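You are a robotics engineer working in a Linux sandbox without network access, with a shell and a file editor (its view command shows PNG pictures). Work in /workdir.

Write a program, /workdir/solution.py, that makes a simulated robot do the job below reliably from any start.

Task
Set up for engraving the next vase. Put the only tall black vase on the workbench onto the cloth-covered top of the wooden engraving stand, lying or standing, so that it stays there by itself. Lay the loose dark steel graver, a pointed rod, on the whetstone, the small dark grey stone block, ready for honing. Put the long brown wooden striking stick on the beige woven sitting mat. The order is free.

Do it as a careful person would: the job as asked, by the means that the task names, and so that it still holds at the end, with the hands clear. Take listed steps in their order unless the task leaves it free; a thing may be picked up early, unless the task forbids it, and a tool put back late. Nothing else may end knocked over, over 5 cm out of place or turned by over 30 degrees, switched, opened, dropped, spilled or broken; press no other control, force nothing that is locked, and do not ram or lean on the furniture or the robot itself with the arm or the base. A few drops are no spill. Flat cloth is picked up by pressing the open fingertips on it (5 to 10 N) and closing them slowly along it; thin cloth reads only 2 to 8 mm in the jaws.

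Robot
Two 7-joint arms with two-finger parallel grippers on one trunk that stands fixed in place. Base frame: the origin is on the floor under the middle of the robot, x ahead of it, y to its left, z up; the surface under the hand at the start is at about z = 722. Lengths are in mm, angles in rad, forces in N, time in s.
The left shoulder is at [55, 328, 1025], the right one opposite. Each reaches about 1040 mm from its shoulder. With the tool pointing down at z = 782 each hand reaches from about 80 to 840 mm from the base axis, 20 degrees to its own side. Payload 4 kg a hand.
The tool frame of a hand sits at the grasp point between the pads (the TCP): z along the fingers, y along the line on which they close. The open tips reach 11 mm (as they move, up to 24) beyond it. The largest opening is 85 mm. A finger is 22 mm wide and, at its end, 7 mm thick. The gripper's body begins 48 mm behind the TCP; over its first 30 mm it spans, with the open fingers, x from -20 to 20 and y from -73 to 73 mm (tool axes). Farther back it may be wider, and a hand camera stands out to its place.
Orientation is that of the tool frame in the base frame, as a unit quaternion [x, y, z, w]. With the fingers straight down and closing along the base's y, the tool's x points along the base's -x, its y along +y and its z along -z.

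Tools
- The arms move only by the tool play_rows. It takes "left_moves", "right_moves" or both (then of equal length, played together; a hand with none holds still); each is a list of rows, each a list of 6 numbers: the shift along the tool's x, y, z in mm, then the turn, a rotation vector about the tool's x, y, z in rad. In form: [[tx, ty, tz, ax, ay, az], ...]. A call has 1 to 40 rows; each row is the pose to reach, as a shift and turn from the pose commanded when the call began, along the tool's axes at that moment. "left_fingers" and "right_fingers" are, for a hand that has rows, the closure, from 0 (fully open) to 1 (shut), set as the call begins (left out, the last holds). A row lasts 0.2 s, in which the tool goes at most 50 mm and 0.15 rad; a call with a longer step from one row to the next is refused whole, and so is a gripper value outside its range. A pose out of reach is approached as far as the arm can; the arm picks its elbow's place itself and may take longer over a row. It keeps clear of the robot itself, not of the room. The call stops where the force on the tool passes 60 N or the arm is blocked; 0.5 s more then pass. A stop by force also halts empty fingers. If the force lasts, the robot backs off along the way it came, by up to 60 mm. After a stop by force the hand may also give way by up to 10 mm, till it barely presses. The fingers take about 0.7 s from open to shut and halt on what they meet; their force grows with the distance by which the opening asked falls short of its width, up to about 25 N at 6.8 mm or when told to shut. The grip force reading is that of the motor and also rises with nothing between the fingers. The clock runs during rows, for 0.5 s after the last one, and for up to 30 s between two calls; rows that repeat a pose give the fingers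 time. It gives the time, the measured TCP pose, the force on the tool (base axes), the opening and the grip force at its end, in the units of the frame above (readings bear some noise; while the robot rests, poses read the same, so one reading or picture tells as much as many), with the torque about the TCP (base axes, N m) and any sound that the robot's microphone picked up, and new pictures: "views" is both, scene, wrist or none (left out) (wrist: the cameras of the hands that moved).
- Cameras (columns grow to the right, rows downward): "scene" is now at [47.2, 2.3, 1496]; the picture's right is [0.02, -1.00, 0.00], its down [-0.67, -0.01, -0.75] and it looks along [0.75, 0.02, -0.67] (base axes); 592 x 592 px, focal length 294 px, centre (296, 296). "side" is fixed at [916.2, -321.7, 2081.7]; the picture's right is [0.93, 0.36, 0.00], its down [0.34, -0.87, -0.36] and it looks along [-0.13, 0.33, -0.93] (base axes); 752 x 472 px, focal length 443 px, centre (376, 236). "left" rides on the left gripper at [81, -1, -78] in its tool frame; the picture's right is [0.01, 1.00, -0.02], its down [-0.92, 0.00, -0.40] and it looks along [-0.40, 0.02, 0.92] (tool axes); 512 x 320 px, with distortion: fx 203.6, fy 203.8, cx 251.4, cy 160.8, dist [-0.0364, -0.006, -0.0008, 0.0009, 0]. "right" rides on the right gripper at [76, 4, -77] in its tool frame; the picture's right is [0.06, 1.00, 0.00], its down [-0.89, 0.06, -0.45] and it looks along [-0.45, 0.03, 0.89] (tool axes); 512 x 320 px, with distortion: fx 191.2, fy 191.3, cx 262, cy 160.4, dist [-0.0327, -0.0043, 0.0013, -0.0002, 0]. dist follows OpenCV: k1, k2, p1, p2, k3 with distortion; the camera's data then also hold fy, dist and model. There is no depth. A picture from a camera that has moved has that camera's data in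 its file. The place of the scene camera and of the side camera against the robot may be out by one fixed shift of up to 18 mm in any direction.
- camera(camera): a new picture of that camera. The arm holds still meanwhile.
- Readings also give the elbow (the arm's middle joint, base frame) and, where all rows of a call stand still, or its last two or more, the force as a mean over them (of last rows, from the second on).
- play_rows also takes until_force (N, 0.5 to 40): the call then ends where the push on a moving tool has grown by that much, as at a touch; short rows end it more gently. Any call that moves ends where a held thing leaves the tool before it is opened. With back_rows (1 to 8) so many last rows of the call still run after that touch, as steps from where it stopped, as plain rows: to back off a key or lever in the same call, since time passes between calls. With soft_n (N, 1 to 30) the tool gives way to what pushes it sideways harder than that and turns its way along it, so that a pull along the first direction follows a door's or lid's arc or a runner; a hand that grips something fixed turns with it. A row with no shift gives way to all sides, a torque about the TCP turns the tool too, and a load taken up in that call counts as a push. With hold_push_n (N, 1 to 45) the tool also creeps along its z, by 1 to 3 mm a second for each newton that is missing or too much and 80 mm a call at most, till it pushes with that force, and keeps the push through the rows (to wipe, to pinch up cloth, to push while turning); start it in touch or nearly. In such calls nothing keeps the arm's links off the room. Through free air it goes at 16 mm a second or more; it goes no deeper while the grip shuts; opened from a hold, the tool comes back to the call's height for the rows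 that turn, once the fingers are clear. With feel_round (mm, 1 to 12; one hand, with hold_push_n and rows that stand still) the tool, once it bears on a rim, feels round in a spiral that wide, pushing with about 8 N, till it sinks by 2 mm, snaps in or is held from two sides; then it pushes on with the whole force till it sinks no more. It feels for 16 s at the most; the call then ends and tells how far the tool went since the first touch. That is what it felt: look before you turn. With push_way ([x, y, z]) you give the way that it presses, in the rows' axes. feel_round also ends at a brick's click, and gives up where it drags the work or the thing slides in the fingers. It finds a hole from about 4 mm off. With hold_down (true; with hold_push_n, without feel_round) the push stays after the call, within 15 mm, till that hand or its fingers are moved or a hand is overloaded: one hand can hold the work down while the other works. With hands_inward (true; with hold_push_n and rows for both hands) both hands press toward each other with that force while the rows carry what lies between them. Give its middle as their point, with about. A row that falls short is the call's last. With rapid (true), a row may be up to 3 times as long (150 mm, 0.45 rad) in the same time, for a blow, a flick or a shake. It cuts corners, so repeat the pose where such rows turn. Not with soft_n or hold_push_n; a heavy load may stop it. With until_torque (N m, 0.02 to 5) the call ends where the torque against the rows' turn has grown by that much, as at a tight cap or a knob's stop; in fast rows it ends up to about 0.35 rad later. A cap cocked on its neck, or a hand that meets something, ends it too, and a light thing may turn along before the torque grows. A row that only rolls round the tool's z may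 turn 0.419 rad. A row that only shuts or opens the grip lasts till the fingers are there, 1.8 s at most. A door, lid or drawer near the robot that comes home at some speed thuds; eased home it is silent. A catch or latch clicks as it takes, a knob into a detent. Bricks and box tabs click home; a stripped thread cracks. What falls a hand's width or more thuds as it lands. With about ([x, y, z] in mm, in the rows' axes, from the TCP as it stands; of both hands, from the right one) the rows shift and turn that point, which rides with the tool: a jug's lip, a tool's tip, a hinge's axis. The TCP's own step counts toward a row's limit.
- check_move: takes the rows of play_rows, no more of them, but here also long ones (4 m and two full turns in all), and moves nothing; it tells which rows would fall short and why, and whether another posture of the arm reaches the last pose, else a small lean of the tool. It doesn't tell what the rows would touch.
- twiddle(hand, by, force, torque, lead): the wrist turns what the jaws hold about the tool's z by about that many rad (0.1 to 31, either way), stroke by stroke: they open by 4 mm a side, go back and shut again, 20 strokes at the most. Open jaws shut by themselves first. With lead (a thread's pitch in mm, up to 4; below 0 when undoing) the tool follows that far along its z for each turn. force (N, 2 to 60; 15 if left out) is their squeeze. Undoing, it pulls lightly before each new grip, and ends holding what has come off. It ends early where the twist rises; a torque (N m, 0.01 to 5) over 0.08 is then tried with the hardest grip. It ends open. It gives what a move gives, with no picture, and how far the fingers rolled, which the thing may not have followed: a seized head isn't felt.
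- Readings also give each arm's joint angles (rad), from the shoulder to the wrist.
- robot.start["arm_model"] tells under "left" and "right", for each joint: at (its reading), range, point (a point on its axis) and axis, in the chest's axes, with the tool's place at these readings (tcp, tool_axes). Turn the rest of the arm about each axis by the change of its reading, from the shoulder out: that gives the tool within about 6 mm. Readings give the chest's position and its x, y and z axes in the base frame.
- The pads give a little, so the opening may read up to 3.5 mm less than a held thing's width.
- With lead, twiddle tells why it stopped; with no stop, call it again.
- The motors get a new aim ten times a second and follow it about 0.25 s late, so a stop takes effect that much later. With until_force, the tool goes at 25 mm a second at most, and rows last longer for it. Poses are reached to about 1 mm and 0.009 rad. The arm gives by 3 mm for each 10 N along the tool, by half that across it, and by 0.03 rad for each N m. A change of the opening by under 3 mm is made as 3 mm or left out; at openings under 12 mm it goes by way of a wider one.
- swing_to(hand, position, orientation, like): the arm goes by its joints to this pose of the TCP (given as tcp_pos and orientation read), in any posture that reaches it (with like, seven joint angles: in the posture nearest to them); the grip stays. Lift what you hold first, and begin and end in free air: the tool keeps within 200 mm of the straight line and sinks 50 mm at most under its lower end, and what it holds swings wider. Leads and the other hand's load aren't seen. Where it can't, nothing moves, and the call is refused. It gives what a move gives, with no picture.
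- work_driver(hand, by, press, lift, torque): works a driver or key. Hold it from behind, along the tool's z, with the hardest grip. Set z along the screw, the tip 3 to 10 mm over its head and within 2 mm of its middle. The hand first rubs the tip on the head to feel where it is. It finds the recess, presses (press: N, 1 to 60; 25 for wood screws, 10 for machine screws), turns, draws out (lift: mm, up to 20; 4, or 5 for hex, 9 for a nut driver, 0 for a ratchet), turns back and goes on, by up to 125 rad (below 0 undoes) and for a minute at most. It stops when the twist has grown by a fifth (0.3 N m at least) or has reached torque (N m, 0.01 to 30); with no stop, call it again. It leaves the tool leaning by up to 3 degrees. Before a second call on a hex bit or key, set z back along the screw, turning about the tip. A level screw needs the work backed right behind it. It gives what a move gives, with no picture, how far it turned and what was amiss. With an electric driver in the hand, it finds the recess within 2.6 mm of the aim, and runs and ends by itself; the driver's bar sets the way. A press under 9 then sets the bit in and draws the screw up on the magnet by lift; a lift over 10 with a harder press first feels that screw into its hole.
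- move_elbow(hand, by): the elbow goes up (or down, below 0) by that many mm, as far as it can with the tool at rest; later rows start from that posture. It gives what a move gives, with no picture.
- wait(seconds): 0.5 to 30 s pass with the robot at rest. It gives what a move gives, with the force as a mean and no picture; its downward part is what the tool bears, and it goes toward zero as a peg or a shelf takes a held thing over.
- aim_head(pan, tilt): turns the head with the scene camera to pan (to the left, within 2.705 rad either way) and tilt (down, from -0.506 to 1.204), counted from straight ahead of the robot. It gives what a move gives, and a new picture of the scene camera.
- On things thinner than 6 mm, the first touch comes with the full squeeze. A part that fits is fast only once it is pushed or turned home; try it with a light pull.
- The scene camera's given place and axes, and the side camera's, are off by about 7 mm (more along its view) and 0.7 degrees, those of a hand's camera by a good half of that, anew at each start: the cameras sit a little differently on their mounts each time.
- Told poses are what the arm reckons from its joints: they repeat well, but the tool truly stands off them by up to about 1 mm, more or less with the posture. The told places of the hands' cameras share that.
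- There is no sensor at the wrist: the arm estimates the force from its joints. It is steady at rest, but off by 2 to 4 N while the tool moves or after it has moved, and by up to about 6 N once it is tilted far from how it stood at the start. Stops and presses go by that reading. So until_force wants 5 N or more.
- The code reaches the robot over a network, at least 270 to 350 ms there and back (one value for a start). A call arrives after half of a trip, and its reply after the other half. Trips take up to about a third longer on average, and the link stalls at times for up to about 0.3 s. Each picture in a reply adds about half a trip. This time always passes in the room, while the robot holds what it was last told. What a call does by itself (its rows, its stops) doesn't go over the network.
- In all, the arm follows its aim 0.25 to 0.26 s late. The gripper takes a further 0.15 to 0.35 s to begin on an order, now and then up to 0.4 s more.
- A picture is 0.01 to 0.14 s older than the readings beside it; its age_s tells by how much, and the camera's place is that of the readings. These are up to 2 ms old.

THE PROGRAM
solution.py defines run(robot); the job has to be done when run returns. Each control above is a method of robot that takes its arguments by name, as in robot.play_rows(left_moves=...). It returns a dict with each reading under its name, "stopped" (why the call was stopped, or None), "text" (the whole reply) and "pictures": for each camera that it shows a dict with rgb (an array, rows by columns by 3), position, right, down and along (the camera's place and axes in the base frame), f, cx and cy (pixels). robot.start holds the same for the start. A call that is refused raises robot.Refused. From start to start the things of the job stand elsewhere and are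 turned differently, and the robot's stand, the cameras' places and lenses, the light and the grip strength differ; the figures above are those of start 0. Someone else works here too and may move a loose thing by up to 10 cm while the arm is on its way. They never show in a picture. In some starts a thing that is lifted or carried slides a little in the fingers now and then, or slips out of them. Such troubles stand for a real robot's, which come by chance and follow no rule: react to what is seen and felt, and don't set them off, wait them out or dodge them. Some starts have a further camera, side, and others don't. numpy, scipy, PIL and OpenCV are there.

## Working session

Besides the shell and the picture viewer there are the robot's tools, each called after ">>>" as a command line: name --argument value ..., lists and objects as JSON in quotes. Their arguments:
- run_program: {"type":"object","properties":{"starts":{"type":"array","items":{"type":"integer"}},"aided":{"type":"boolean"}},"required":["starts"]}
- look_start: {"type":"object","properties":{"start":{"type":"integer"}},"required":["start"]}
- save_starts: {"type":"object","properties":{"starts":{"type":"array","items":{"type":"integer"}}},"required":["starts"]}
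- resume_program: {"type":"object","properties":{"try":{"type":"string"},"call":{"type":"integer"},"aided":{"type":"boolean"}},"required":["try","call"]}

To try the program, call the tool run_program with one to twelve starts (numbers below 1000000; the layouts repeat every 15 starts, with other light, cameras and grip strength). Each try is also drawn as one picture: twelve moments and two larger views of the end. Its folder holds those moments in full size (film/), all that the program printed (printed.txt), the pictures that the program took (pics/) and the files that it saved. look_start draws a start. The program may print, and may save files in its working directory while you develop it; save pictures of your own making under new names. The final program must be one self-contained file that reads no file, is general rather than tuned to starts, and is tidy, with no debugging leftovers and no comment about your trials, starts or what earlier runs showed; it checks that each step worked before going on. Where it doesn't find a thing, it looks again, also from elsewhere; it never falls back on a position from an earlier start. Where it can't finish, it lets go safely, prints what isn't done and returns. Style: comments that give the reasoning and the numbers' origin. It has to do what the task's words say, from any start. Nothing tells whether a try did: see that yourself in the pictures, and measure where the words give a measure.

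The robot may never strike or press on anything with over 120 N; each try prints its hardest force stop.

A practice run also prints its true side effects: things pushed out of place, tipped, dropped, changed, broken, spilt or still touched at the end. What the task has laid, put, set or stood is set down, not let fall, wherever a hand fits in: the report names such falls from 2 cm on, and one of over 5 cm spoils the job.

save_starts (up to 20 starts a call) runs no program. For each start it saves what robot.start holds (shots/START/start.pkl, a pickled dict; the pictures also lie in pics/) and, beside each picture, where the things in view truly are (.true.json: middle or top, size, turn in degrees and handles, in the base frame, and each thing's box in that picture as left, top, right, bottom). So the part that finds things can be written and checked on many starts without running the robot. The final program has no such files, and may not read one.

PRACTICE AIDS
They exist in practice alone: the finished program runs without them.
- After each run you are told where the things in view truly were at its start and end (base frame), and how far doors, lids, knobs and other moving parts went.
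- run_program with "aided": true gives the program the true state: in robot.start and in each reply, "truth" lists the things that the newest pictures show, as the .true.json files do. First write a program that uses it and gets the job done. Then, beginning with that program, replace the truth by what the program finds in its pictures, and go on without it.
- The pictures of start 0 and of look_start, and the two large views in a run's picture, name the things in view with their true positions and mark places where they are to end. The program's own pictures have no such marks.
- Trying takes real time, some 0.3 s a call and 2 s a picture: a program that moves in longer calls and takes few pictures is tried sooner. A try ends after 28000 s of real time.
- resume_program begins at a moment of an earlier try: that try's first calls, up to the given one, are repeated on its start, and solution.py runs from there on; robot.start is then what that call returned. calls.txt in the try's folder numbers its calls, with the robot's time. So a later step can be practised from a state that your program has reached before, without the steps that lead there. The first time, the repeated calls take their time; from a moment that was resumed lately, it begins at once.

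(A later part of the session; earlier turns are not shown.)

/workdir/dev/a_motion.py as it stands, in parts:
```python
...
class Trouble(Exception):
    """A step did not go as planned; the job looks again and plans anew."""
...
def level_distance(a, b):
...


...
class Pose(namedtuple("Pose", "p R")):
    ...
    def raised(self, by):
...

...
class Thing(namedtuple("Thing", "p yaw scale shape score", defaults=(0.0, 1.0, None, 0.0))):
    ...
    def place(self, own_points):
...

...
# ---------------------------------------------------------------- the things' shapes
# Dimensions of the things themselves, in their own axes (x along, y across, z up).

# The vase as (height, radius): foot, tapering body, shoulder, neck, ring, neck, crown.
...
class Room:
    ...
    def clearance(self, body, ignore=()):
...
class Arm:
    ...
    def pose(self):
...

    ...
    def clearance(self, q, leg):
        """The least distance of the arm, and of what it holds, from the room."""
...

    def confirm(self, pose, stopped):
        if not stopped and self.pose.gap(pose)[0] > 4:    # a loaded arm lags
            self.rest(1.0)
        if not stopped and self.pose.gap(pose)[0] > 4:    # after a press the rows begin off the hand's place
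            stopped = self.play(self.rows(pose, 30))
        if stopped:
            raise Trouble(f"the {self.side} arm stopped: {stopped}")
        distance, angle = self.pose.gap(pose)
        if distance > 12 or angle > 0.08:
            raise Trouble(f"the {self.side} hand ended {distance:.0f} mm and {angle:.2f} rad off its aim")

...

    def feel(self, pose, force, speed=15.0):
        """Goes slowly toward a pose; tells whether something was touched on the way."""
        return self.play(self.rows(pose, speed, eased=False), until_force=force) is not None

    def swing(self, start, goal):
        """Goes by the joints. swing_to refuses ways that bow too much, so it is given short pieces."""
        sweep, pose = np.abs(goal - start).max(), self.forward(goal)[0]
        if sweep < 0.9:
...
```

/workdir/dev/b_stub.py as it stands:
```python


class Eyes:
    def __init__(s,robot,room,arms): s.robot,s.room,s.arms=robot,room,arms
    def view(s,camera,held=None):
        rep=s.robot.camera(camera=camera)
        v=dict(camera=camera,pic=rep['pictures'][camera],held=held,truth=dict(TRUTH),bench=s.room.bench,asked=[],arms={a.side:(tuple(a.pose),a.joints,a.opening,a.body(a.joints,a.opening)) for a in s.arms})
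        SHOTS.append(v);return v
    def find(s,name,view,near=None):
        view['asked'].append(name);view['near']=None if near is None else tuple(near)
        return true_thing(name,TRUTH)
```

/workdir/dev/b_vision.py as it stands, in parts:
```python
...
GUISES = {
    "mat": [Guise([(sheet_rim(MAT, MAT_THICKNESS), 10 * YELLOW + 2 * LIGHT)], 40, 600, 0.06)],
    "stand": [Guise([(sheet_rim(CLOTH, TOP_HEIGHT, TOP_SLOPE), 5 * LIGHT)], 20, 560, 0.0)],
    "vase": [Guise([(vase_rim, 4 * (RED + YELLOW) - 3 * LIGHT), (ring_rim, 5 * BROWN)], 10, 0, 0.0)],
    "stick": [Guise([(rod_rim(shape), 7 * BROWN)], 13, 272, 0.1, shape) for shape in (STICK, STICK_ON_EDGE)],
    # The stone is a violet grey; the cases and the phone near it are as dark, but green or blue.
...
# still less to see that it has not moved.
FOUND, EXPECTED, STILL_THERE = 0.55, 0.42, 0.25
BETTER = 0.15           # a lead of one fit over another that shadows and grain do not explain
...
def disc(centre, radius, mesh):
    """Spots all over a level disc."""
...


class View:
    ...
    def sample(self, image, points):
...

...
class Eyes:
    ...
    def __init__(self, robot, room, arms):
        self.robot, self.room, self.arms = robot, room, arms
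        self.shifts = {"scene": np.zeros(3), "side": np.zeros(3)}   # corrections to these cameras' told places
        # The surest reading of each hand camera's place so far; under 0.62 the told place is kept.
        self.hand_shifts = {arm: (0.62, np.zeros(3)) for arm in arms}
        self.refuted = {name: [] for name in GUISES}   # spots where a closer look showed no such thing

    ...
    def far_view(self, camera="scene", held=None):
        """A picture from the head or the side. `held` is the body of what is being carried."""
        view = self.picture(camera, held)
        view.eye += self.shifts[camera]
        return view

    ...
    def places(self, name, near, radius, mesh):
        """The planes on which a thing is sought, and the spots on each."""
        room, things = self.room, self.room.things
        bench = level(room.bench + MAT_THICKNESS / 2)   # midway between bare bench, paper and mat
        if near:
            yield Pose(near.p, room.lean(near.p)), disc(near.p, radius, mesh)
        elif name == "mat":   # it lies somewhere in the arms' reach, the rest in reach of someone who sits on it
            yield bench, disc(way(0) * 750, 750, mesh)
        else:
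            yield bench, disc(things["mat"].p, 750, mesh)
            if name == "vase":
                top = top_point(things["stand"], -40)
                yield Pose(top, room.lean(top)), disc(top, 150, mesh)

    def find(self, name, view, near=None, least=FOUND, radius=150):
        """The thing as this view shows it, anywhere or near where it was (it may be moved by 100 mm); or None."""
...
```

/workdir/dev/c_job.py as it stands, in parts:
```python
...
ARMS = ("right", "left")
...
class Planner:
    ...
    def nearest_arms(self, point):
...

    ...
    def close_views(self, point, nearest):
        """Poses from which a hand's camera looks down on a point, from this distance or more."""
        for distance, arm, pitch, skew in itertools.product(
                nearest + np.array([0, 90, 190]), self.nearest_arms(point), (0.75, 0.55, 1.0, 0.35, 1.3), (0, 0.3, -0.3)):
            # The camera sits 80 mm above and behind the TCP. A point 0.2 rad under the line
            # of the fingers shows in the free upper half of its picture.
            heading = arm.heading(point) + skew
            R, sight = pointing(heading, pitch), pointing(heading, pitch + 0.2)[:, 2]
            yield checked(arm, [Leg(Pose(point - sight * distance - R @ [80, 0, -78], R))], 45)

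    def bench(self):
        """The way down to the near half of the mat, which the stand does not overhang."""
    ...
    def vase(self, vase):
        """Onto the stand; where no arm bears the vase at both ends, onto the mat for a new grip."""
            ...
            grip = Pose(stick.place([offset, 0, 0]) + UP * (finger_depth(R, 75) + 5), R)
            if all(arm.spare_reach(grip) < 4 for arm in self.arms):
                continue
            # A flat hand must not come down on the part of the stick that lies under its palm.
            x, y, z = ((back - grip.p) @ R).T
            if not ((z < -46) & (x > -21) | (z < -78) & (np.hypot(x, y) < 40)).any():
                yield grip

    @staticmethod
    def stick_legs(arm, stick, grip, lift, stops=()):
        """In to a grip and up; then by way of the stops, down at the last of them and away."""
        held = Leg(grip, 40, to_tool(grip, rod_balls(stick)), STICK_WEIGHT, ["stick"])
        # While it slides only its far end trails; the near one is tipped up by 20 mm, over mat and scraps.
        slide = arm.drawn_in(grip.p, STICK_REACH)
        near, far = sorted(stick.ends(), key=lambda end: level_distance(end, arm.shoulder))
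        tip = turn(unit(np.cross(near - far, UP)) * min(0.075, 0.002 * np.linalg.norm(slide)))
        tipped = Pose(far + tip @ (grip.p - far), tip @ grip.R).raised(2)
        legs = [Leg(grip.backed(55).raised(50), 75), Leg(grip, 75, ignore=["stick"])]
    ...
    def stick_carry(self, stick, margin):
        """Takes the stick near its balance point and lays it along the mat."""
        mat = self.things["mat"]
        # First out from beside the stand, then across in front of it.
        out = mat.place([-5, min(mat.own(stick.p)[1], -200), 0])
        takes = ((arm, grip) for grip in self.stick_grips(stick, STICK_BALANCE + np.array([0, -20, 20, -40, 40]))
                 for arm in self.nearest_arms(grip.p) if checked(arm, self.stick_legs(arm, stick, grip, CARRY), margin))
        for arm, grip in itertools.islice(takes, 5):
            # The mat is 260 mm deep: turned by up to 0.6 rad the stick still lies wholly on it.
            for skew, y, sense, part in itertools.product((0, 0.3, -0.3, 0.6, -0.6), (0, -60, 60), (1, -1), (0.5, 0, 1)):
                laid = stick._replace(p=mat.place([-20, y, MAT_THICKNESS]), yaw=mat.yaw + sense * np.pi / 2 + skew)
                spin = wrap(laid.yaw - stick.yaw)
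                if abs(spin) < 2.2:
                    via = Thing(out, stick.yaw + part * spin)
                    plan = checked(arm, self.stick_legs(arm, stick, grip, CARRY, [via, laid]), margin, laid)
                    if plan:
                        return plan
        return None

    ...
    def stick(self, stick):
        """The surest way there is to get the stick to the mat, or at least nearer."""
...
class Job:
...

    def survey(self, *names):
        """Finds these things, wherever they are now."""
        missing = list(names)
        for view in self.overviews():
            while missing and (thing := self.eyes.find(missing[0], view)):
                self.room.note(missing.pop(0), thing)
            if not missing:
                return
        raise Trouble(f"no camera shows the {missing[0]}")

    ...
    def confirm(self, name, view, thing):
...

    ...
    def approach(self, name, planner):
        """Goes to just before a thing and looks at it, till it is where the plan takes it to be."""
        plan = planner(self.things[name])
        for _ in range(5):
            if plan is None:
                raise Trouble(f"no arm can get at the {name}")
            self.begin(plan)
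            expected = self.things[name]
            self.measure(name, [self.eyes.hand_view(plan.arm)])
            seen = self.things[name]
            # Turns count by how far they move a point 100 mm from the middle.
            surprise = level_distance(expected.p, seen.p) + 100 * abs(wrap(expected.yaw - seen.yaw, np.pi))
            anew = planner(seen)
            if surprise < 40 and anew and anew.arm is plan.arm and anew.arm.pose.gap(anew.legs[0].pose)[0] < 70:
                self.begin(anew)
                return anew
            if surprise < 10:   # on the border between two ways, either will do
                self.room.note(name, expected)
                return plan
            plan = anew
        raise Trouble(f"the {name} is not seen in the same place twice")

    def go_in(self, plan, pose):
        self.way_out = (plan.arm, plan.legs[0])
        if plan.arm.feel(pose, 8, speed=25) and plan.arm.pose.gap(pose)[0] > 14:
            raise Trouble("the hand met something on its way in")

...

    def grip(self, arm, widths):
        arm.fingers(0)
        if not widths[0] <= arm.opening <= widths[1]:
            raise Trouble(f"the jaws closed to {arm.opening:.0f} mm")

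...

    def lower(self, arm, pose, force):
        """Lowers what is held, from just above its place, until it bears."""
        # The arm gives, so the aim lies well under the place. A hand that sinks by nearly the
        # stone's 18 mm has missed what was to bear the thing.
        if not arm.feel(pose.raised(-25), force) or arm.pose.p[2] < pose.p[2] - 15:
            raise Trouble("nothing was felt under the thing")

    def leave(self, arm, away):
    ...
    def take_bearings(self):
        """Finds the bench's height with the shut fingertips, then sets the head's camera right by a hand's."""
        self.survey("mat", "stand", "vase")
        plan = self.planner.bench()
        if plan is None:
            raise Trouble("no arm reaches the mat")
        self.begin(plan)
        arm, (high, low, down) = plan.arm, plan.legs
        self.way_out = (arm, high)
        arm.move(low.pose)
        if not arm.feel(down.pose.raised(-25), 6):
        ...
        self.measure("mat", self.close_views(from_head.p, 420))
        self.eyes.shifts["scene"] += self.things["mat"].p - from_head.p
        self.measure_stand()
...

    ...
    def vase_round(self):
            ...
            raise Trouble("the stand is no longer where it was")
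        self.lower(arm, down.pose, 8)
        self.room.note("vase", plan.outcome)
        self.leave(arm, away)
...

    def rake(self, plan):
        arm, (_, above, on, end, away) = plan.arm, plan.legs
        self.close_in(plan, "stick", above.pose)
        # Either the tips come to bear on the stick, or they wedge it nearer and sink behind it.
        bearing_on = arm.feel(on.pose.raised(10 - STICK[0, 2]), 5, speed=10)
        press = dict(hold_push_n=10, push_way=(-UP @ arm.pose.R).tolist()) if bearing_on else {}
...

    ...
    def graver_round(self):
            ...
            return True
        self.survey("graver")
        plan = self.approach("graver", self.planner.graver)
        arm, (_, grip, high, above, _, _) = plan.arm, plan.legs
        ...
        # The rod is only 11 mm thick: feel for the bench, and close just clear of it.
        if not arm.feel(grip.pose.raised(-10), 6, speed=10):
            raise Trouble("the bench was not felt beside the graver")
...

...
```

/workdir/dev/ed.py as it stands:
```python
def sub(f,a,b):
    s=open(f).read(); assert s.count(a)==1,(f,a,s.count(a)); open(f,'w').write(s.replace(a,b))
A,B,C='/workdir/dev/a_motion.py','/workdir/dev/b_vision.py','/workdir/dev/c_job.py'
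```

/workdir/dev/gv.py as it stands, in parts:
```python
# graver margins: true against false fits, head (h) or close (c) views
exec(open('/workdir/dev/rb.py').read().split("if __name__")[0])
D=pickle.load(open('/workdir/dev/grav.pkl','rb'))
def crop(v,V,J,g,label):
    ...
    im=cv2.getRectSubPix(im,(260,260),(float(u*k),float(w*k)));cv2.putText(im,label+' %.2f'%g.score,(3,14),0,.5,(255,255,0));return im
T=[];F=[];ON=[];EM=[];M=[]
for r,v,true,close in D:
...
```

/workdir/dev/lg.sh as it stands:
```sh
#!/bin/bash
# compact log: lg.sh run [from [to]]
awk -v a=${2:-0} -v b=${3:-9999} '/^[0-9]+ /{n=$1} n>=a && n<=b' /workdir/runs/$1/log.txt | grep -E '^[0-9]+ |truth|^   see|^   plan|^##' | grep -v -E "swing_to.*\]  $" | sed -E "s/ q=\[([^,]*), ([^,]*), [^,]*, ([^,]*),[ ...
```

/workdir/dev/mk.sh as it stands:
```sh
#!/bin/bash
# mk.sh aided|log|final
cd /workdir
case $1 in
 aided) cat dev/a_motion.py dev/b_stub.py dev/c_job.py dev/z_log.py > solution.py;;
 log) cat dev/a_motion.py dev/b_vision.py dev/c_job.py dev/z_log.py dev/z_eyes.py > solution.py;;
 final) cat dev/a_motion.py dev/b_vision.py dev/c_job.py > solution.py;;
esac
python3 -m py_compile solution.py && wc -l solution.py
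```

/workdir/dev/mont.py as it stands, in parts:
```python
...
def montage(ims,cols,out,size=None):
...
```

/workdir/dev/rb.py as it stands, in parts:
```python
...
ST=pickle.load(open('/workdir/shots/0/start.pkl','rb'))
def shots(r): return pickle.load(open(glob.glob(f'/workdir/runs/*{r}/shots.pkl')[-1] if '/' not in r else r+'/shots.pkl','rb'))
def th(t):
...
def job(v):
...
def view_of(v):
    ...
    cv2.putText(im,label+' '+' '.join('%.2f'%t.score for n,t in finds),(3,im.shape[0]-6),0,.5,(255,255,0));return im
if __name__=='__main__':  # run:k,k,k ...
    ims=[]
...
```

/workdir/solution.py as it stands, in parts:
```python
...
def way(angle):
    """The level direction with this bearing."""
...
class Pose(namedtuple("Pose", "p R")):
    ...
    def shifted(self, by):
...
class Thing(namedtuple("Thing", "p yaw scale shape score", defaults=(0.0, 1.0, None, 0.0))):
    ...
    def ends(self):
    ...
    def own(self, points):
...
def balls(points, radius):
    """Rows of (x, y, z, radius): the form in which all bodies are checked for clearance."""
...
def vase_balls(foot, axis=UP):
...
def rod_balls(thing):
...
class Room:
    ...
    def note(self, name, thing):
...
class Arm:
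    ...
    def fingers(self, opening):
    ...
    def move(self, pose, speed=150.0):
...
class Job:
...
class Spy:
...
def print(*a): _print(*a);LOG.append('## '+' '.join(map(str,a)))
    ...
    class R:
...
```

View /tmp/m.png

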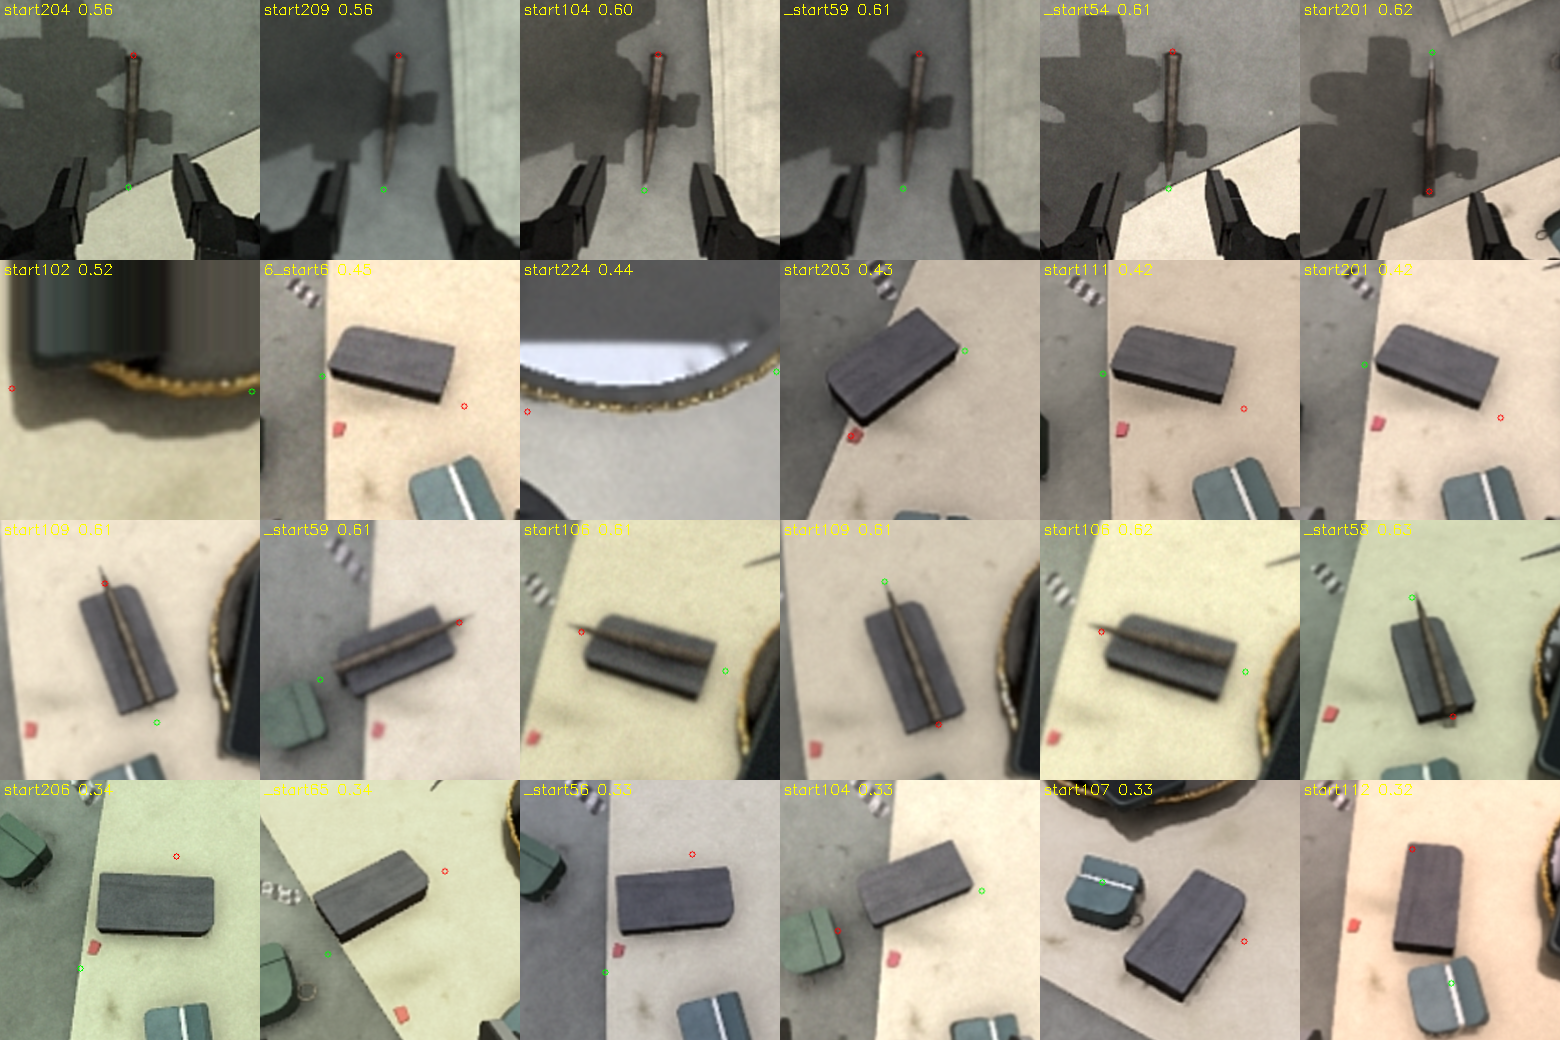

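```bash
cd /workdir/dev && cat > /tmp/e.py <<'E'
import sys; sys.path.insert(0,'/workdir/dev')
from ed import *
sub(B,"0.55, 0.42, 0.25","0.55, 0.46, 0.25")
sub(B,"# spots where a closer look showed no such thing","# spots where a sighting came to nothing")
sub(C,"def survey(self, *names):","def survey(self, *names, least=FOUND):")
sub(C,"self.eyes.find(missing[0], view)","self.eyes.find(missing[0], view, least=least)")
sub(C,'''        self.survey("graver")
''','''        self.survey("graver", least=EXPECTED)   # to the head it is 3 pixels wide; the close look decides
''')
sub(C,'''            if plan is None:
                raise Trouble(f"no arm can get at the {name}")
''','''            if plan is None:
                self.eyes.refuted[name].append(self.things[name].p)
                raise Trouble(f"no arm can get at the {name}")
''')
sub(A,"def feel(self, pose, force, speed=15.0):","def feel(self, pose, force, speed=8.0):")
sub(C,"5, speed=10)","5)")
sub(C,"6, speed=10)","6)")
sub(C,'''        # The arm gives, so the aim lies well under the place. A hand that sinks by nearly the
        # stone's 18 mm has missed what was to bear the thing.
        if not arm.feel(pose.raised(-25), force) or arm.pose.p[2] < pose.p[2] - 15:
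            raise Trouble("nothing was felt under the thing")
''','''        aim = pose.raised(-25)   # the arm gives, and heights are known to some 5 mm
        felt = arm.feel(aim, force)
        if arm.pose.p[2] > pose.p[2] + 8:   # so far only a drooping end may have touched
            felt = arm.feel(aim, force)
        if not felt or arm.pose.p[2] < pose.p[2] - 15:   # nearly the stone's height too low
            raise Trouble("nothing was felt under the thing")
''')
E
python3 /tmp/e.py; cd ..; dev/mk.sh log; for r in runs/01[5-8]_*; do grep -E "see .* (stone|stick|vase) all" $r/log.txt 2>/dev/null | head -0; done; grep -c . runs/018_start200/calls.txt; dev/lg.sh 018_start199 160 182 | grep -v see
```

```text
1529 solution.py
177
161 cam scene
164 t=387.7 right f0.47 p=[403.4 -108.2 806.0] F=[-0.9 -0.1 0.0] w=45.2 el=1.963  
165 wait {'seconds': 0.5}
166 cam right
168 t=394.0 right {uf8} p=[396.2 -102.2 751.3] F=[0.2 0.8 1.5] w=45.2 el=2.002  
169 wait {'seconds': 0.5}
170 cam right
171 t=399.6 right {uf6} p=[396.3 -103.2 732.4] F=[-0.9 -1.1 2.2] w=45.2 el=2.004 TOUCH r13
172 t=400.8 right p=[396.3 -103.0 735.2] F=[-0.4 0.0 0.5] w=45.2 el=2.002  
173 t=402.4 right f1.0 p=[396.3 -102.9 735.3] F=[-0.4 0.1 0.5] w=10.9 el=2.002  
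174 t=404.1 right p=[396.4 -103.0 814.5] F=[-0.6 0.0 -1.3] w=10.9 el=1.963  
175 t=408.1 right p=[656.2 -363.5 813.8] F=[0.2 0.8 -0.6] w=10.9 el=1.211  
176 wait {'seconds': 0.5}
177 cam right
178 t=411.3 right p=[657.8 -363.4 815.2] F=[-1.1 0.6 -1.4] w=10.9 el=1.203  
179 t=412.7 right p=[658.1 -363.0 769.5] F=[-1.2 -0.1 -0.2] w=10.9 el=1.239  
180 t=415.3 right {uf5} p=[659.4 -363.3 754.2] F=[0.9 0.8 1.7] w=10.9 el=1.236 TOUCH r8
181 wait {'seconds': 0.5}
182 cam right
```

```bash
cd /workdir && cat > dev/mg.py <<'E'
# lead of true over false fits for stone/stick/vase in logged head views
exec(open('/workdir/dev/rb.py').read().split("if __name__")[0])
for name in ('stone','stick','vase'):
    O=[]
    for r in sorted(glob.glob('/workdir/runs/01[5-8]_*')):
        if not os.path.exists(r+'/shots.pkl'): continue
        v,f=[(v,f) for v in shots(r) if v['camera']=='scene' for f in v['finds'] if f[0]==name and 'stand' in v['things']][0]
        J=job(v);t=th(f[-1]);J.eyes.refuted[name]=[t.p+way(a)*d for a in np.arange(6) for d in (45,)]*3+[t.p]*5
        if name=='stick': J.eyes.refuted[name]+=list(t.ends())*5
        V=view_of(v);V.bodies['x']=balls((rod_balls(t) if name!='vase' else vase_balls(t.p))[:,:3],35 if name!='vase' else 55);J.eyes.refuted[name]=[]
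        g=J.eyes.find(name,V,None,-9);O.append((round(float(t.score-g.score),2),round(float(g.score),2),r[-8:],J.things['mat'].own(g.p).round()[:2].tolist()))
    print(name,sorted(O)[:4],sorted(O,key=lambda o:-o[1])[:3],flush=True)
E
(OMP_NUM_THREADS=1 timeout 1500 python3 dev/mg.py > /tmp/mg.txt 2>&1 &)
cat > dev/z_fault.py <<'E'


# wrong beliefs and one dropped grip, to exercise the recovery code
_ap=Job.approach;_carry=Job.carry;_cl=Job.close_views;DONE=set()
def ap(s,name,planner):
    plan=_ap(s,name,planner)
    if name in('vase','graver') and name not in DONE:
        DONE.add(name);d=plan.legs[1].pose.R[:,1]*(60 if name=='vase' else 40);d[2]=0
        s.room.note(name,s.things[name]._replace(p=s.things[name].p+d));LOG.append('## FAULT '+name)
        plan=plan._replace(legs=[l._replace(pose=l.pose.shifted(d)) for l in plan.legs]);plan.arm.move(plan.legs[0].pose,50)
    elif name=='graver' and 'slip' in DONE and 'stone' not in DONE:
        DONE.add('stone');t=s.things['stone'];s.room.note('stone',t._replace(p=t.p+[-60,65,0],yaw=t.yaw+.5));LOG.append('## FAULT stone');plan=_ap(s,name,planner)
    return plan
def carry(s,arm,poses,speed):
    if arm.opening<16 and 'slip' not in DONE:
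        DONE.add('slip');LOG.append('## FAULT slip');arm.move(arm.pose.raised(15),30);arm.fingers(25);arm.fingers(0)
    _carry(s,arm,poses,speed)
Job.approach=ap;Job.carry=carry
E
cat dev/z_fault.py >> solution.py
```

```text
(no output)
```

>>> run_program --starts '[200,3]'

```text
start 200: the program ran to its end; ended at 552 s after 238 calls; force stops 0; side effects: none; picture: runs/019_start200/film.png
truly, at the start (base frame, mm): plain vase middle [825.0, -655.0, 926.0], turned -58.0 degrees; engraving stand top [989.0, -117.0, 1061.0], turned -92.0 degrees; graver middle [467.0, -517.0, 729.0], turned -91.0 degrees; whetstone middle [706.0, -617.0, 733.0], turned -85.0 degrees; striking stick middle [1023.0, -443.0, 740.0], turned -21.0 degrees; sitting mat middle [634.0, -177.0, 725.0], its own corners [[523.0, 105.0, 725.0], [491.0, -450.0, 725.0], [753.0, -437.0, 725.0], [776.0, 75.0, 725.0]], 100% lying open
truly, at the end (base frame, mm): plain vase middle [901.0, -167.0, 1258.0], turned -22.0 degrees; engraving stand top [989.0, -117.0, 1061.0], turned -92.0 degrees; graver middle [708.0, -627.0, 745.0], turned -86.0 degrees; whetstone middle [706.0, -616.0, 733.0], turned -85.0 degrees; striking stick middle [614.0, -175.0, 742.0], turned -92.0 degrees; sitting mat middle [634.0, -177.0, 725.0], its own corners [[523.0, 105.0, 725.0], [491.0, -450.0, 725.0], [753.0, -437.0, 725.0], [776.0, 75.0, 725.0]], 100% lying open
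truly, parts that move: earphone case lid turns from 0 (shut) to 100 (open) degrees: 27.9 at the start, 27.9 to 27.9 on the way, 27.9 at the end; earphone case lid turns from 0 (shut) to 100 (open) degrees: -0 at the start, -0 to -0 on the way, -0 at the end; earphone case lid turns from 0 (shut) to 100 (open) degrees: -0 at the start, -0 to 27.9 on the way, 27.9 at the end; dividers leg turns from 2 (shut) to 80 (open) degrees: 52 at the start, 52 to 52 on the way, 52 at the end; earphone case ring turns from 0 (shut) to 75 (open) degrees: -0.1 at the start, -0.1 to -0.1 on the way, -0.1 at the end; earphone case ring turns from 0 (shut) to 75 (open) degrees: -0.2 at the start, -0.2 to -0.2 on the way, -0.2 at the end; earphone case ring turns from 0 (shut) to 75 (open) degrees: -0.1 at the start, -0.1 to -0.1 on the way, -0.1 at the end
Setback: the vase is no longer where it was.
Setback: the graver is no longer where it was.
Setback: the thing slipped out of the fingers.
Vase, stick and graver are in their places.
cpu 31

start 3: the program ran to its end; ended at 598 s after 263 calls; force stops 0; side effects: none; picture: runs/019_start3/film.png
truly, at the start (base frame, mm): plain vase middle [823.0, -329.0, 930.0], turned -57.0 degrees; engraving stand top [975.0, 212.0, 1065.0], turned -91.0 degrees; graver middle [374.0, 58.0, 733.0], turned -133.0 degrees; whetstone middle [665.0, -273.0, 738.0], turned -147.0 degrees; striking stick middle [1010.0, -87.0, 744.0], turned -128.0 degrees; sitting mat middle [622.0, 144.0, 729.0], its own corners [[504.0, 424.0, 729.0], [484.0, -131.0, 729.0], [746.0, -113.0, 729.0], [758.0, 399.0, 729.0]], 100% lying open; earphone case lid middle [546.0, -365.0, 745.0], turned to 28.0 degrees (shut 0.0, open 100.0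); earphone case middle [538.0, -339.0, 739.0], turned -163.0 degrees
truly, at the end (base frame, mm): plain vase middle [894.0, 262.0, 1262.0], turned 18.0 degrees; engraving stand top [975.0, 212.0, 1065.0], turned -91.0 degrees; graver middle [657.0, -278.0, 751.0], turned -147.0 degrees; whetstone middle [665.0, -273.0, 738.0], turned -147.0 degrees; striking stick middle [603.0, 144.0, 747.0], turned -94.0 degrees; sitting mat middle [622.0, 144.0, 729.0], its own corners [[504.0, 424.0, 729.0], [484.0, -131.0, 729.0], [746.0, -113.0, 729.0], [758.0, 399.0, 729.0]], 100% lying open
truly, parts that move: earphone case lid turns from 0 (shut) to 100 (open) degrees: 28 at the start, -0 to 28 on the way, 28 at the end; earphone case lid turns from 0 (shut) to 100 (open) degrees: -0 at the start, -0 to -0 on the way, -0 at the end; earphone case lid turns from 0 (shut) to 100 (open) degrees: 28 at the start, 28 to 28 on the way, 28 at the end; dividers leg turns from 2 (shut) to 80 (open) degrees: 52 at the start, 52 to 52 on the way, 52 at the end; earphone case ring turns from 0 (shut) to 75 (open) degrees: -0 at the start, -0 to -0 on the way, -0 at the end; earphone case ring turns from 0 (shut) to 75 (open) degrees: -0 at the start, -0 to -0 on the way, -0 at the end; earphone case ring turns from 0 (shut) to 75 (open) degrees: -0 at the start, -0 to -0 on the way, -0 at the end
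Setback: the vase is no longer where it was.
Setback: the graver is no longer where it was.
Setback: the thing slipped out of the fingers.
Vase, stick and graver are in their places.
cpu 32
```

```bash
cd /workdir; cat /tmp/mg.txt; dev/mk.sh final; awk 'length>120{print FILENAME": "FNR": "length": "$0}' dev/a_motion.py dev/b_vision.py dev/c_job.py; python3 - <<'E'
import re,ast
s=open('/workdir/solution.py').read();t=ast.parse(s)
names=[n.name for n in ast.walk(t) if isinstance(n,(ast.FunctionDef,ast.ClassDef))]+[n.id for n in ast.walk(t) if isinstance(n,ast.Name) and isinstance(n.ctx,ast.Store)]+[n.attr for n in ast.walk(t) if isinstance(n,ast.Attribute) and isinstance(n.ctx,ast.Store)]
used={n.id for n in ast.walk(t) if isinstance(n,ast.Name) and isinstance(n.ctx,ast.Load)}|{n.attr for n in ast.walk(t) if isinstance(n,ast.Attribute) and isinstance(n.ctx,ast.Load)}
print(set(names)-used)
for f in ast.walk(t):
    if isinstance(f,ast.FunctionDef):
        st={n.id for n in ast.walk(f) if isinstance(n,ast.Name) and isinstance(n.ctx,ast.Store)}|{a.arg for a in f.args.args}
        u=st-{n.id for n in ast.walk(f) if isinstance(n,ast.Name) and isinstance(n.ctx,ast.Load)}-{'_'}
        if u: print(f.name,u)
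E
```

```text
stone [(0.06, 0.61, '_start55', [-423.0, -220.0]), (0.15, 0.68, 'start205', [-422.0, -178.0]), (0.18, 0.65, 'start101', [-422.0, -192.0]), (0.19, 0.64, 'start108', [-424.0, -177.0])] [(0.15, 0.68, 'start205', [-422.0, -178.0]), (0.18, 0.65, 'start101', [-422.0, -192.0]), (0.19, 0.64, 'start108', [-424.0, -177.0])]
stick [(0.23, 0.59, 'start108', [740.0, -83.0]), (0.24, 0.61, '_start47', [736.0, -93.0]), (0.26, 0.6, '_start48', [737.0, -87.0]), (0.27, 0.52, 'start101', [715.0, -140.0])] [(0.24, 0.61, '_start47', [736.0, -93.0]), (0.26, 0.6, '_start48', [737.0, -87.0]), (0.33, 0.59, '_start67', [738.0, -64.0])]
vase [(0.39, 0.46, 'start108', [173.0, -39.0]), (0.4, 0.43, 'start112', [170.0, -43.0]), (0.4, 0.45, 'start111', [167.0, -43.0]), (0.42, 0.44, 'start103', [169.0, -45.0])] [(0.39, 0.46, 'start108', [173.0, -39.0]), (0.43, 0.45, 'start109', [159.0, -44.0]), (0.4, 0.45, 'start111', [167.0, -43.0])]
1467 solution.py
dev/b_vision.py: 50: 123:     back = np.array([(x, y, 11, 11) for x, y in ((-2, 53.4), (-27, 53.4), (-35, 59), (-34, 72), (-38, 75.3), (-48, 75.3))])
dev/b_vision.py: 213: 123:             scores -= self.guise.doubts(lambda points: view.sample(self.colours, np.float32(points) @ to_camera + origins))
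dev/b_vision.py: 232: 121:         moves = np.unique(np.array(list(itertools.product((-1, 0, 1), repeat=4))) * [1, 1, swing, spread / mesh], axis=0)
dev/b_vision.py: 254: 123:         bodies = {name: balls(tree.data, radii + 15) for name, (tree, radii) in self.room.bodies.items() if name in GUISES}
dev/c_job.py: 56: 122:                 nearest + np.array([0, 90, 190]), self.nearest_arms(point), (0.75, 0.55, 1.0, 0.35, 1.3), (0, 0.3, -0.3)):
dev/c_job.py: 169: 121:             for skew, y, sense, part in itertools.product((0, 0.3, -0.3, 0.6, -0.6), (0, -60, 60), (1, -1), (0.5, 0, 1)):
dev/c_job.py: 190: 122:                 if level_distance(drawn.p, stick.p) > 30 and self.room.clearance(rod_balls(drawn), ("stick", *ARMS)) > 70:
{'__init__', '_'}
grip {'self'}
lower {'self'}
```

```bash
cd /workdir && cat > /tmp/t.py <<'E'
exec(open('/workdir/dev/gv.py').read().split("T=[];F=[]")[0])
ims=[];O=[]
for r in sorted(glob.glob('/workdir/runs/01[5-8]_*')):
    if not os.path.exists(r+'/shots.pkl'): continue
    O+=[(f[-1][-1],r,v,th(f[-1])) for v in shots(r) if v['camera']=='scene' for f in v['finds'] if f[0]=='stone']
pickle.dump([(r,v,tuple(t)) for s,r,v,t in O],open('/workdir/dev/stone.pkl','wb'))
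O.sort(key=lambda o:o[0])
for s,r,v,t in O[:6]: ims.append(crop(v,view_of(v),None,t,r[-8:]))
for n in('55','205','101','108','105','204'):
    s,r,v,t=[o for o in O if o[1].endswith('start'+n)][0]
    J=job(v);V=view_of(v);V.bodies['x']=balls(rod_balls(t)[:,:3],35);g=J.eyes.find('stone',V,None,-9);print(g.p)
    ims.append(crop(v,V,J,g,n))
montage(ims,6,'/tmp/m.png')
E
timeout 300 python3 /tmp/t.py
```

```text
[188.1   16.29 714.9 ]
[182.96  33.99 713.9 ]
[191.16 -13.88 721.7 ]
[185.09   9.78 728.  ]
[ 613.33 -474.47  722.8 ]
[188.19 104.64 729.6 ]
```

View /tmp/m.png

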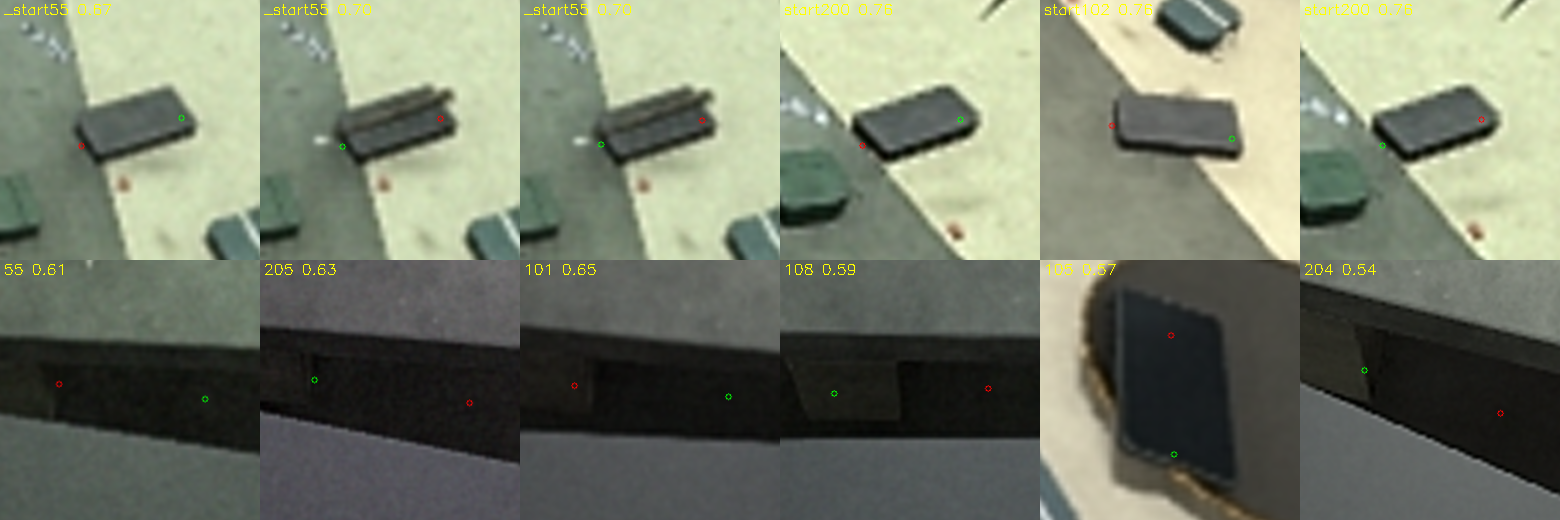

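```bash
cd /workdir/dev && cat > /tmp/e.py <<'E'
import sys; sys.path.insert(0,'/workdir/dev')
from ed import *
sub(B,'''            yield bench, disc(things["mat"].p, 750, mesh)
''','''            spots = disc(things["mat"].p, 750, mesh)
            yield bench, spots[spots[:, 0] > 220]   # nearer lie the robot's base and the dark gap before the bench
''')
sub(B,'''    back = np.array([(x, y, 11, 11) for x, y in ((-2, 53.4), (-27, 53.4), (-35, 59), (-34, 72), (-38, 75.3), (-48, 75.3))])
''','''    corners = (-2, 53.4), (-27, 53.4), (-35, 59), (-34, 72), (-38, 75.3), (-48, 75.3)
    back = np.array([(x, y, 11, 11) for x, y in corners])
''')
sub(B,'''            scores -= self.guise.doubts(lambda points: view.sample(self.colours, np.float32(points) @ to_camera + origins))
''','''            scores -= self.guise.doubts(lambda own: view.sample(self.colours, np.float32(own) @ to_camera + origins))
''')
sub(B,'''        moves = np.unique(np.array(list(itertools.product((-1, 0, 1), repeat=4))) * [1, 1, swing, spread / mesh], axis=0)
''','''        moves = np.array(list(itertools.product((-1, 0, 1), repeat=4)))
        moves = np.unique(moves * [1, 1, swing, spread / mesh], axis=0)
''')
sub(B,'''        bodies = {name: balls(tree.data, radii + 15) for name, (tree, radii) in self.room.bodies.items() if name in GUISES}
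''','''        bodies = {name: balls(tree.data, radii + 15)
                  for name, (tree, radii) in self.room.bodies.items() if name in GUISES}
''')
sub(B,'''        self.shifts = {"scene": np.zeros(3), "side": np.zeros(3)}   # corrections to these cameras' told places
        # The surest reading of each hand camera's place so far; under 0.62 the told place is kept.
''','''        self.head_shift = np.zeros(3)   # the correction to the head camera's told place
        # The same for each hand's camera, from its surest reading so far. Until well over half of
        # the fingers' outline has shown, the told place is kept.
''')
sub(B,'''        view.eye += self.shifts[camera]
''','''        if camera == "scene":
            view.eye += self.head_shift
''')
sub(C,'self.eyes.shifts["scene"] +=','self.eyes.head_shift +=')
sub(C,'''        for distance, arm, pitch, skew in itertools.product(
                nearest + np.array([0, 90, 190]), self.nearest_arms(point), (0.75, 0.55, 1.0, 0.35, 1.3), (0, 0.3, -0.3)):
''','''        for distance, arm, pitch, skew in itertools.product(nearest + np.array([0, 90, 190]), self.nearest_arms(point),
                                                            (0.75, 0.55, 1.0, 0.35, 1.3), (0, 0.3, -0.3)):
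''')
sub(C,'''        for arm, grip in itertools.islice(takes, 5):
            # The mat is 260 mm deep: turned by up to 0.6 rad the stick still lies wholly on it.
            for skew, y, sense, part in itertools.product((0, 0.3, -0.3, 0.6, -0.6), (0, -60, 60), (1, -1), (0.5, 0, 1)):
''','''        skews = (0, 0.3, -0.3, 0.6, -0.6)   # so far askew it still lies wholly on the mat, which is 260 mm deep
        for arm, grip in itertools.islice(takes, 5):
            for skew, y, sense, part in itertools.product(skews, (0, -60, 60), (1, -1), (0.5, 0, 1)):
''')
sub(C,'''                if level_distance(drawn.p, stick.p) > 30 and self.room.clearance(rod_balls(drawn), ("stick", *ARMS)) > 70:
''','''                free = self.room.clearance(rod_balls(drawn), ("stick", *ARMS))
                if level_distance(drawn.p, stick.p) > 30 and free > 70:   # half the open hand's width
''')
sub(C,'''    def grip(self, arm, widths):''','''    @staticmethod
    def grip(arm, widths):''')
sub(C,'''    def lower(self, arm, pose, force):''','''    @staticmethod
    def lower(arm, pose, force):''')
sub(A,'''# Dimensions of the things themselves, in their own axes (x along, y across, z up).
''','''# Dimensions of the things themselves, traced from their pictures, in their own axes (x along,
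# y across, z up). Where they stand and how they are turned is always found by the cameras.
''')
sub(A,'''        """Goes slowly toward a pose; tells whether something was touched on the way."""
''','''        """Goes slowly toward a pose; tells whether something was touched on the way.

        A stop comes 0.25 s late: at 8 mm/s that is 2 mm, or 7 N more. The force has to be 5 N or
        more, since its reading wanders by 4 N, and more again the faster or more laden the hand is.
        """
''')
sub(C,'''        self.lower(arm, down.pose, 8)
''','''        self.lower(arm, down.pose, 8)   # about all of its weight
''')
sub(C,'''    def go_in(self, plan, pose):
''','''    def go_in(self, plan, pose):
        """Feels its way to a pose. A touch on the last 14 mm is the fingers meeting the thing or the bench."""
''')
sub(C,'''    def rake(self, plan):
''','''    def rake(self, plan):
        """Pulls a stick that lies too far off for a grip nearer with the fingertips."""
''')
sub(A,'''    def confirm(self, pose, stopped):
''','''    def confirm(self, pose, stopped):
        """Checks that the hand has come to the pose, within what the arm sags under the vase."""
''')
E
python3 /tmp/e.py; cd ..; dev/mk.sh log; awk 'length>120{print FILENAME": "FNR": "length}' dev/a_motion.py dev/b_vision.py dev/c_job.py
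```

```text
1546 solution.py
```

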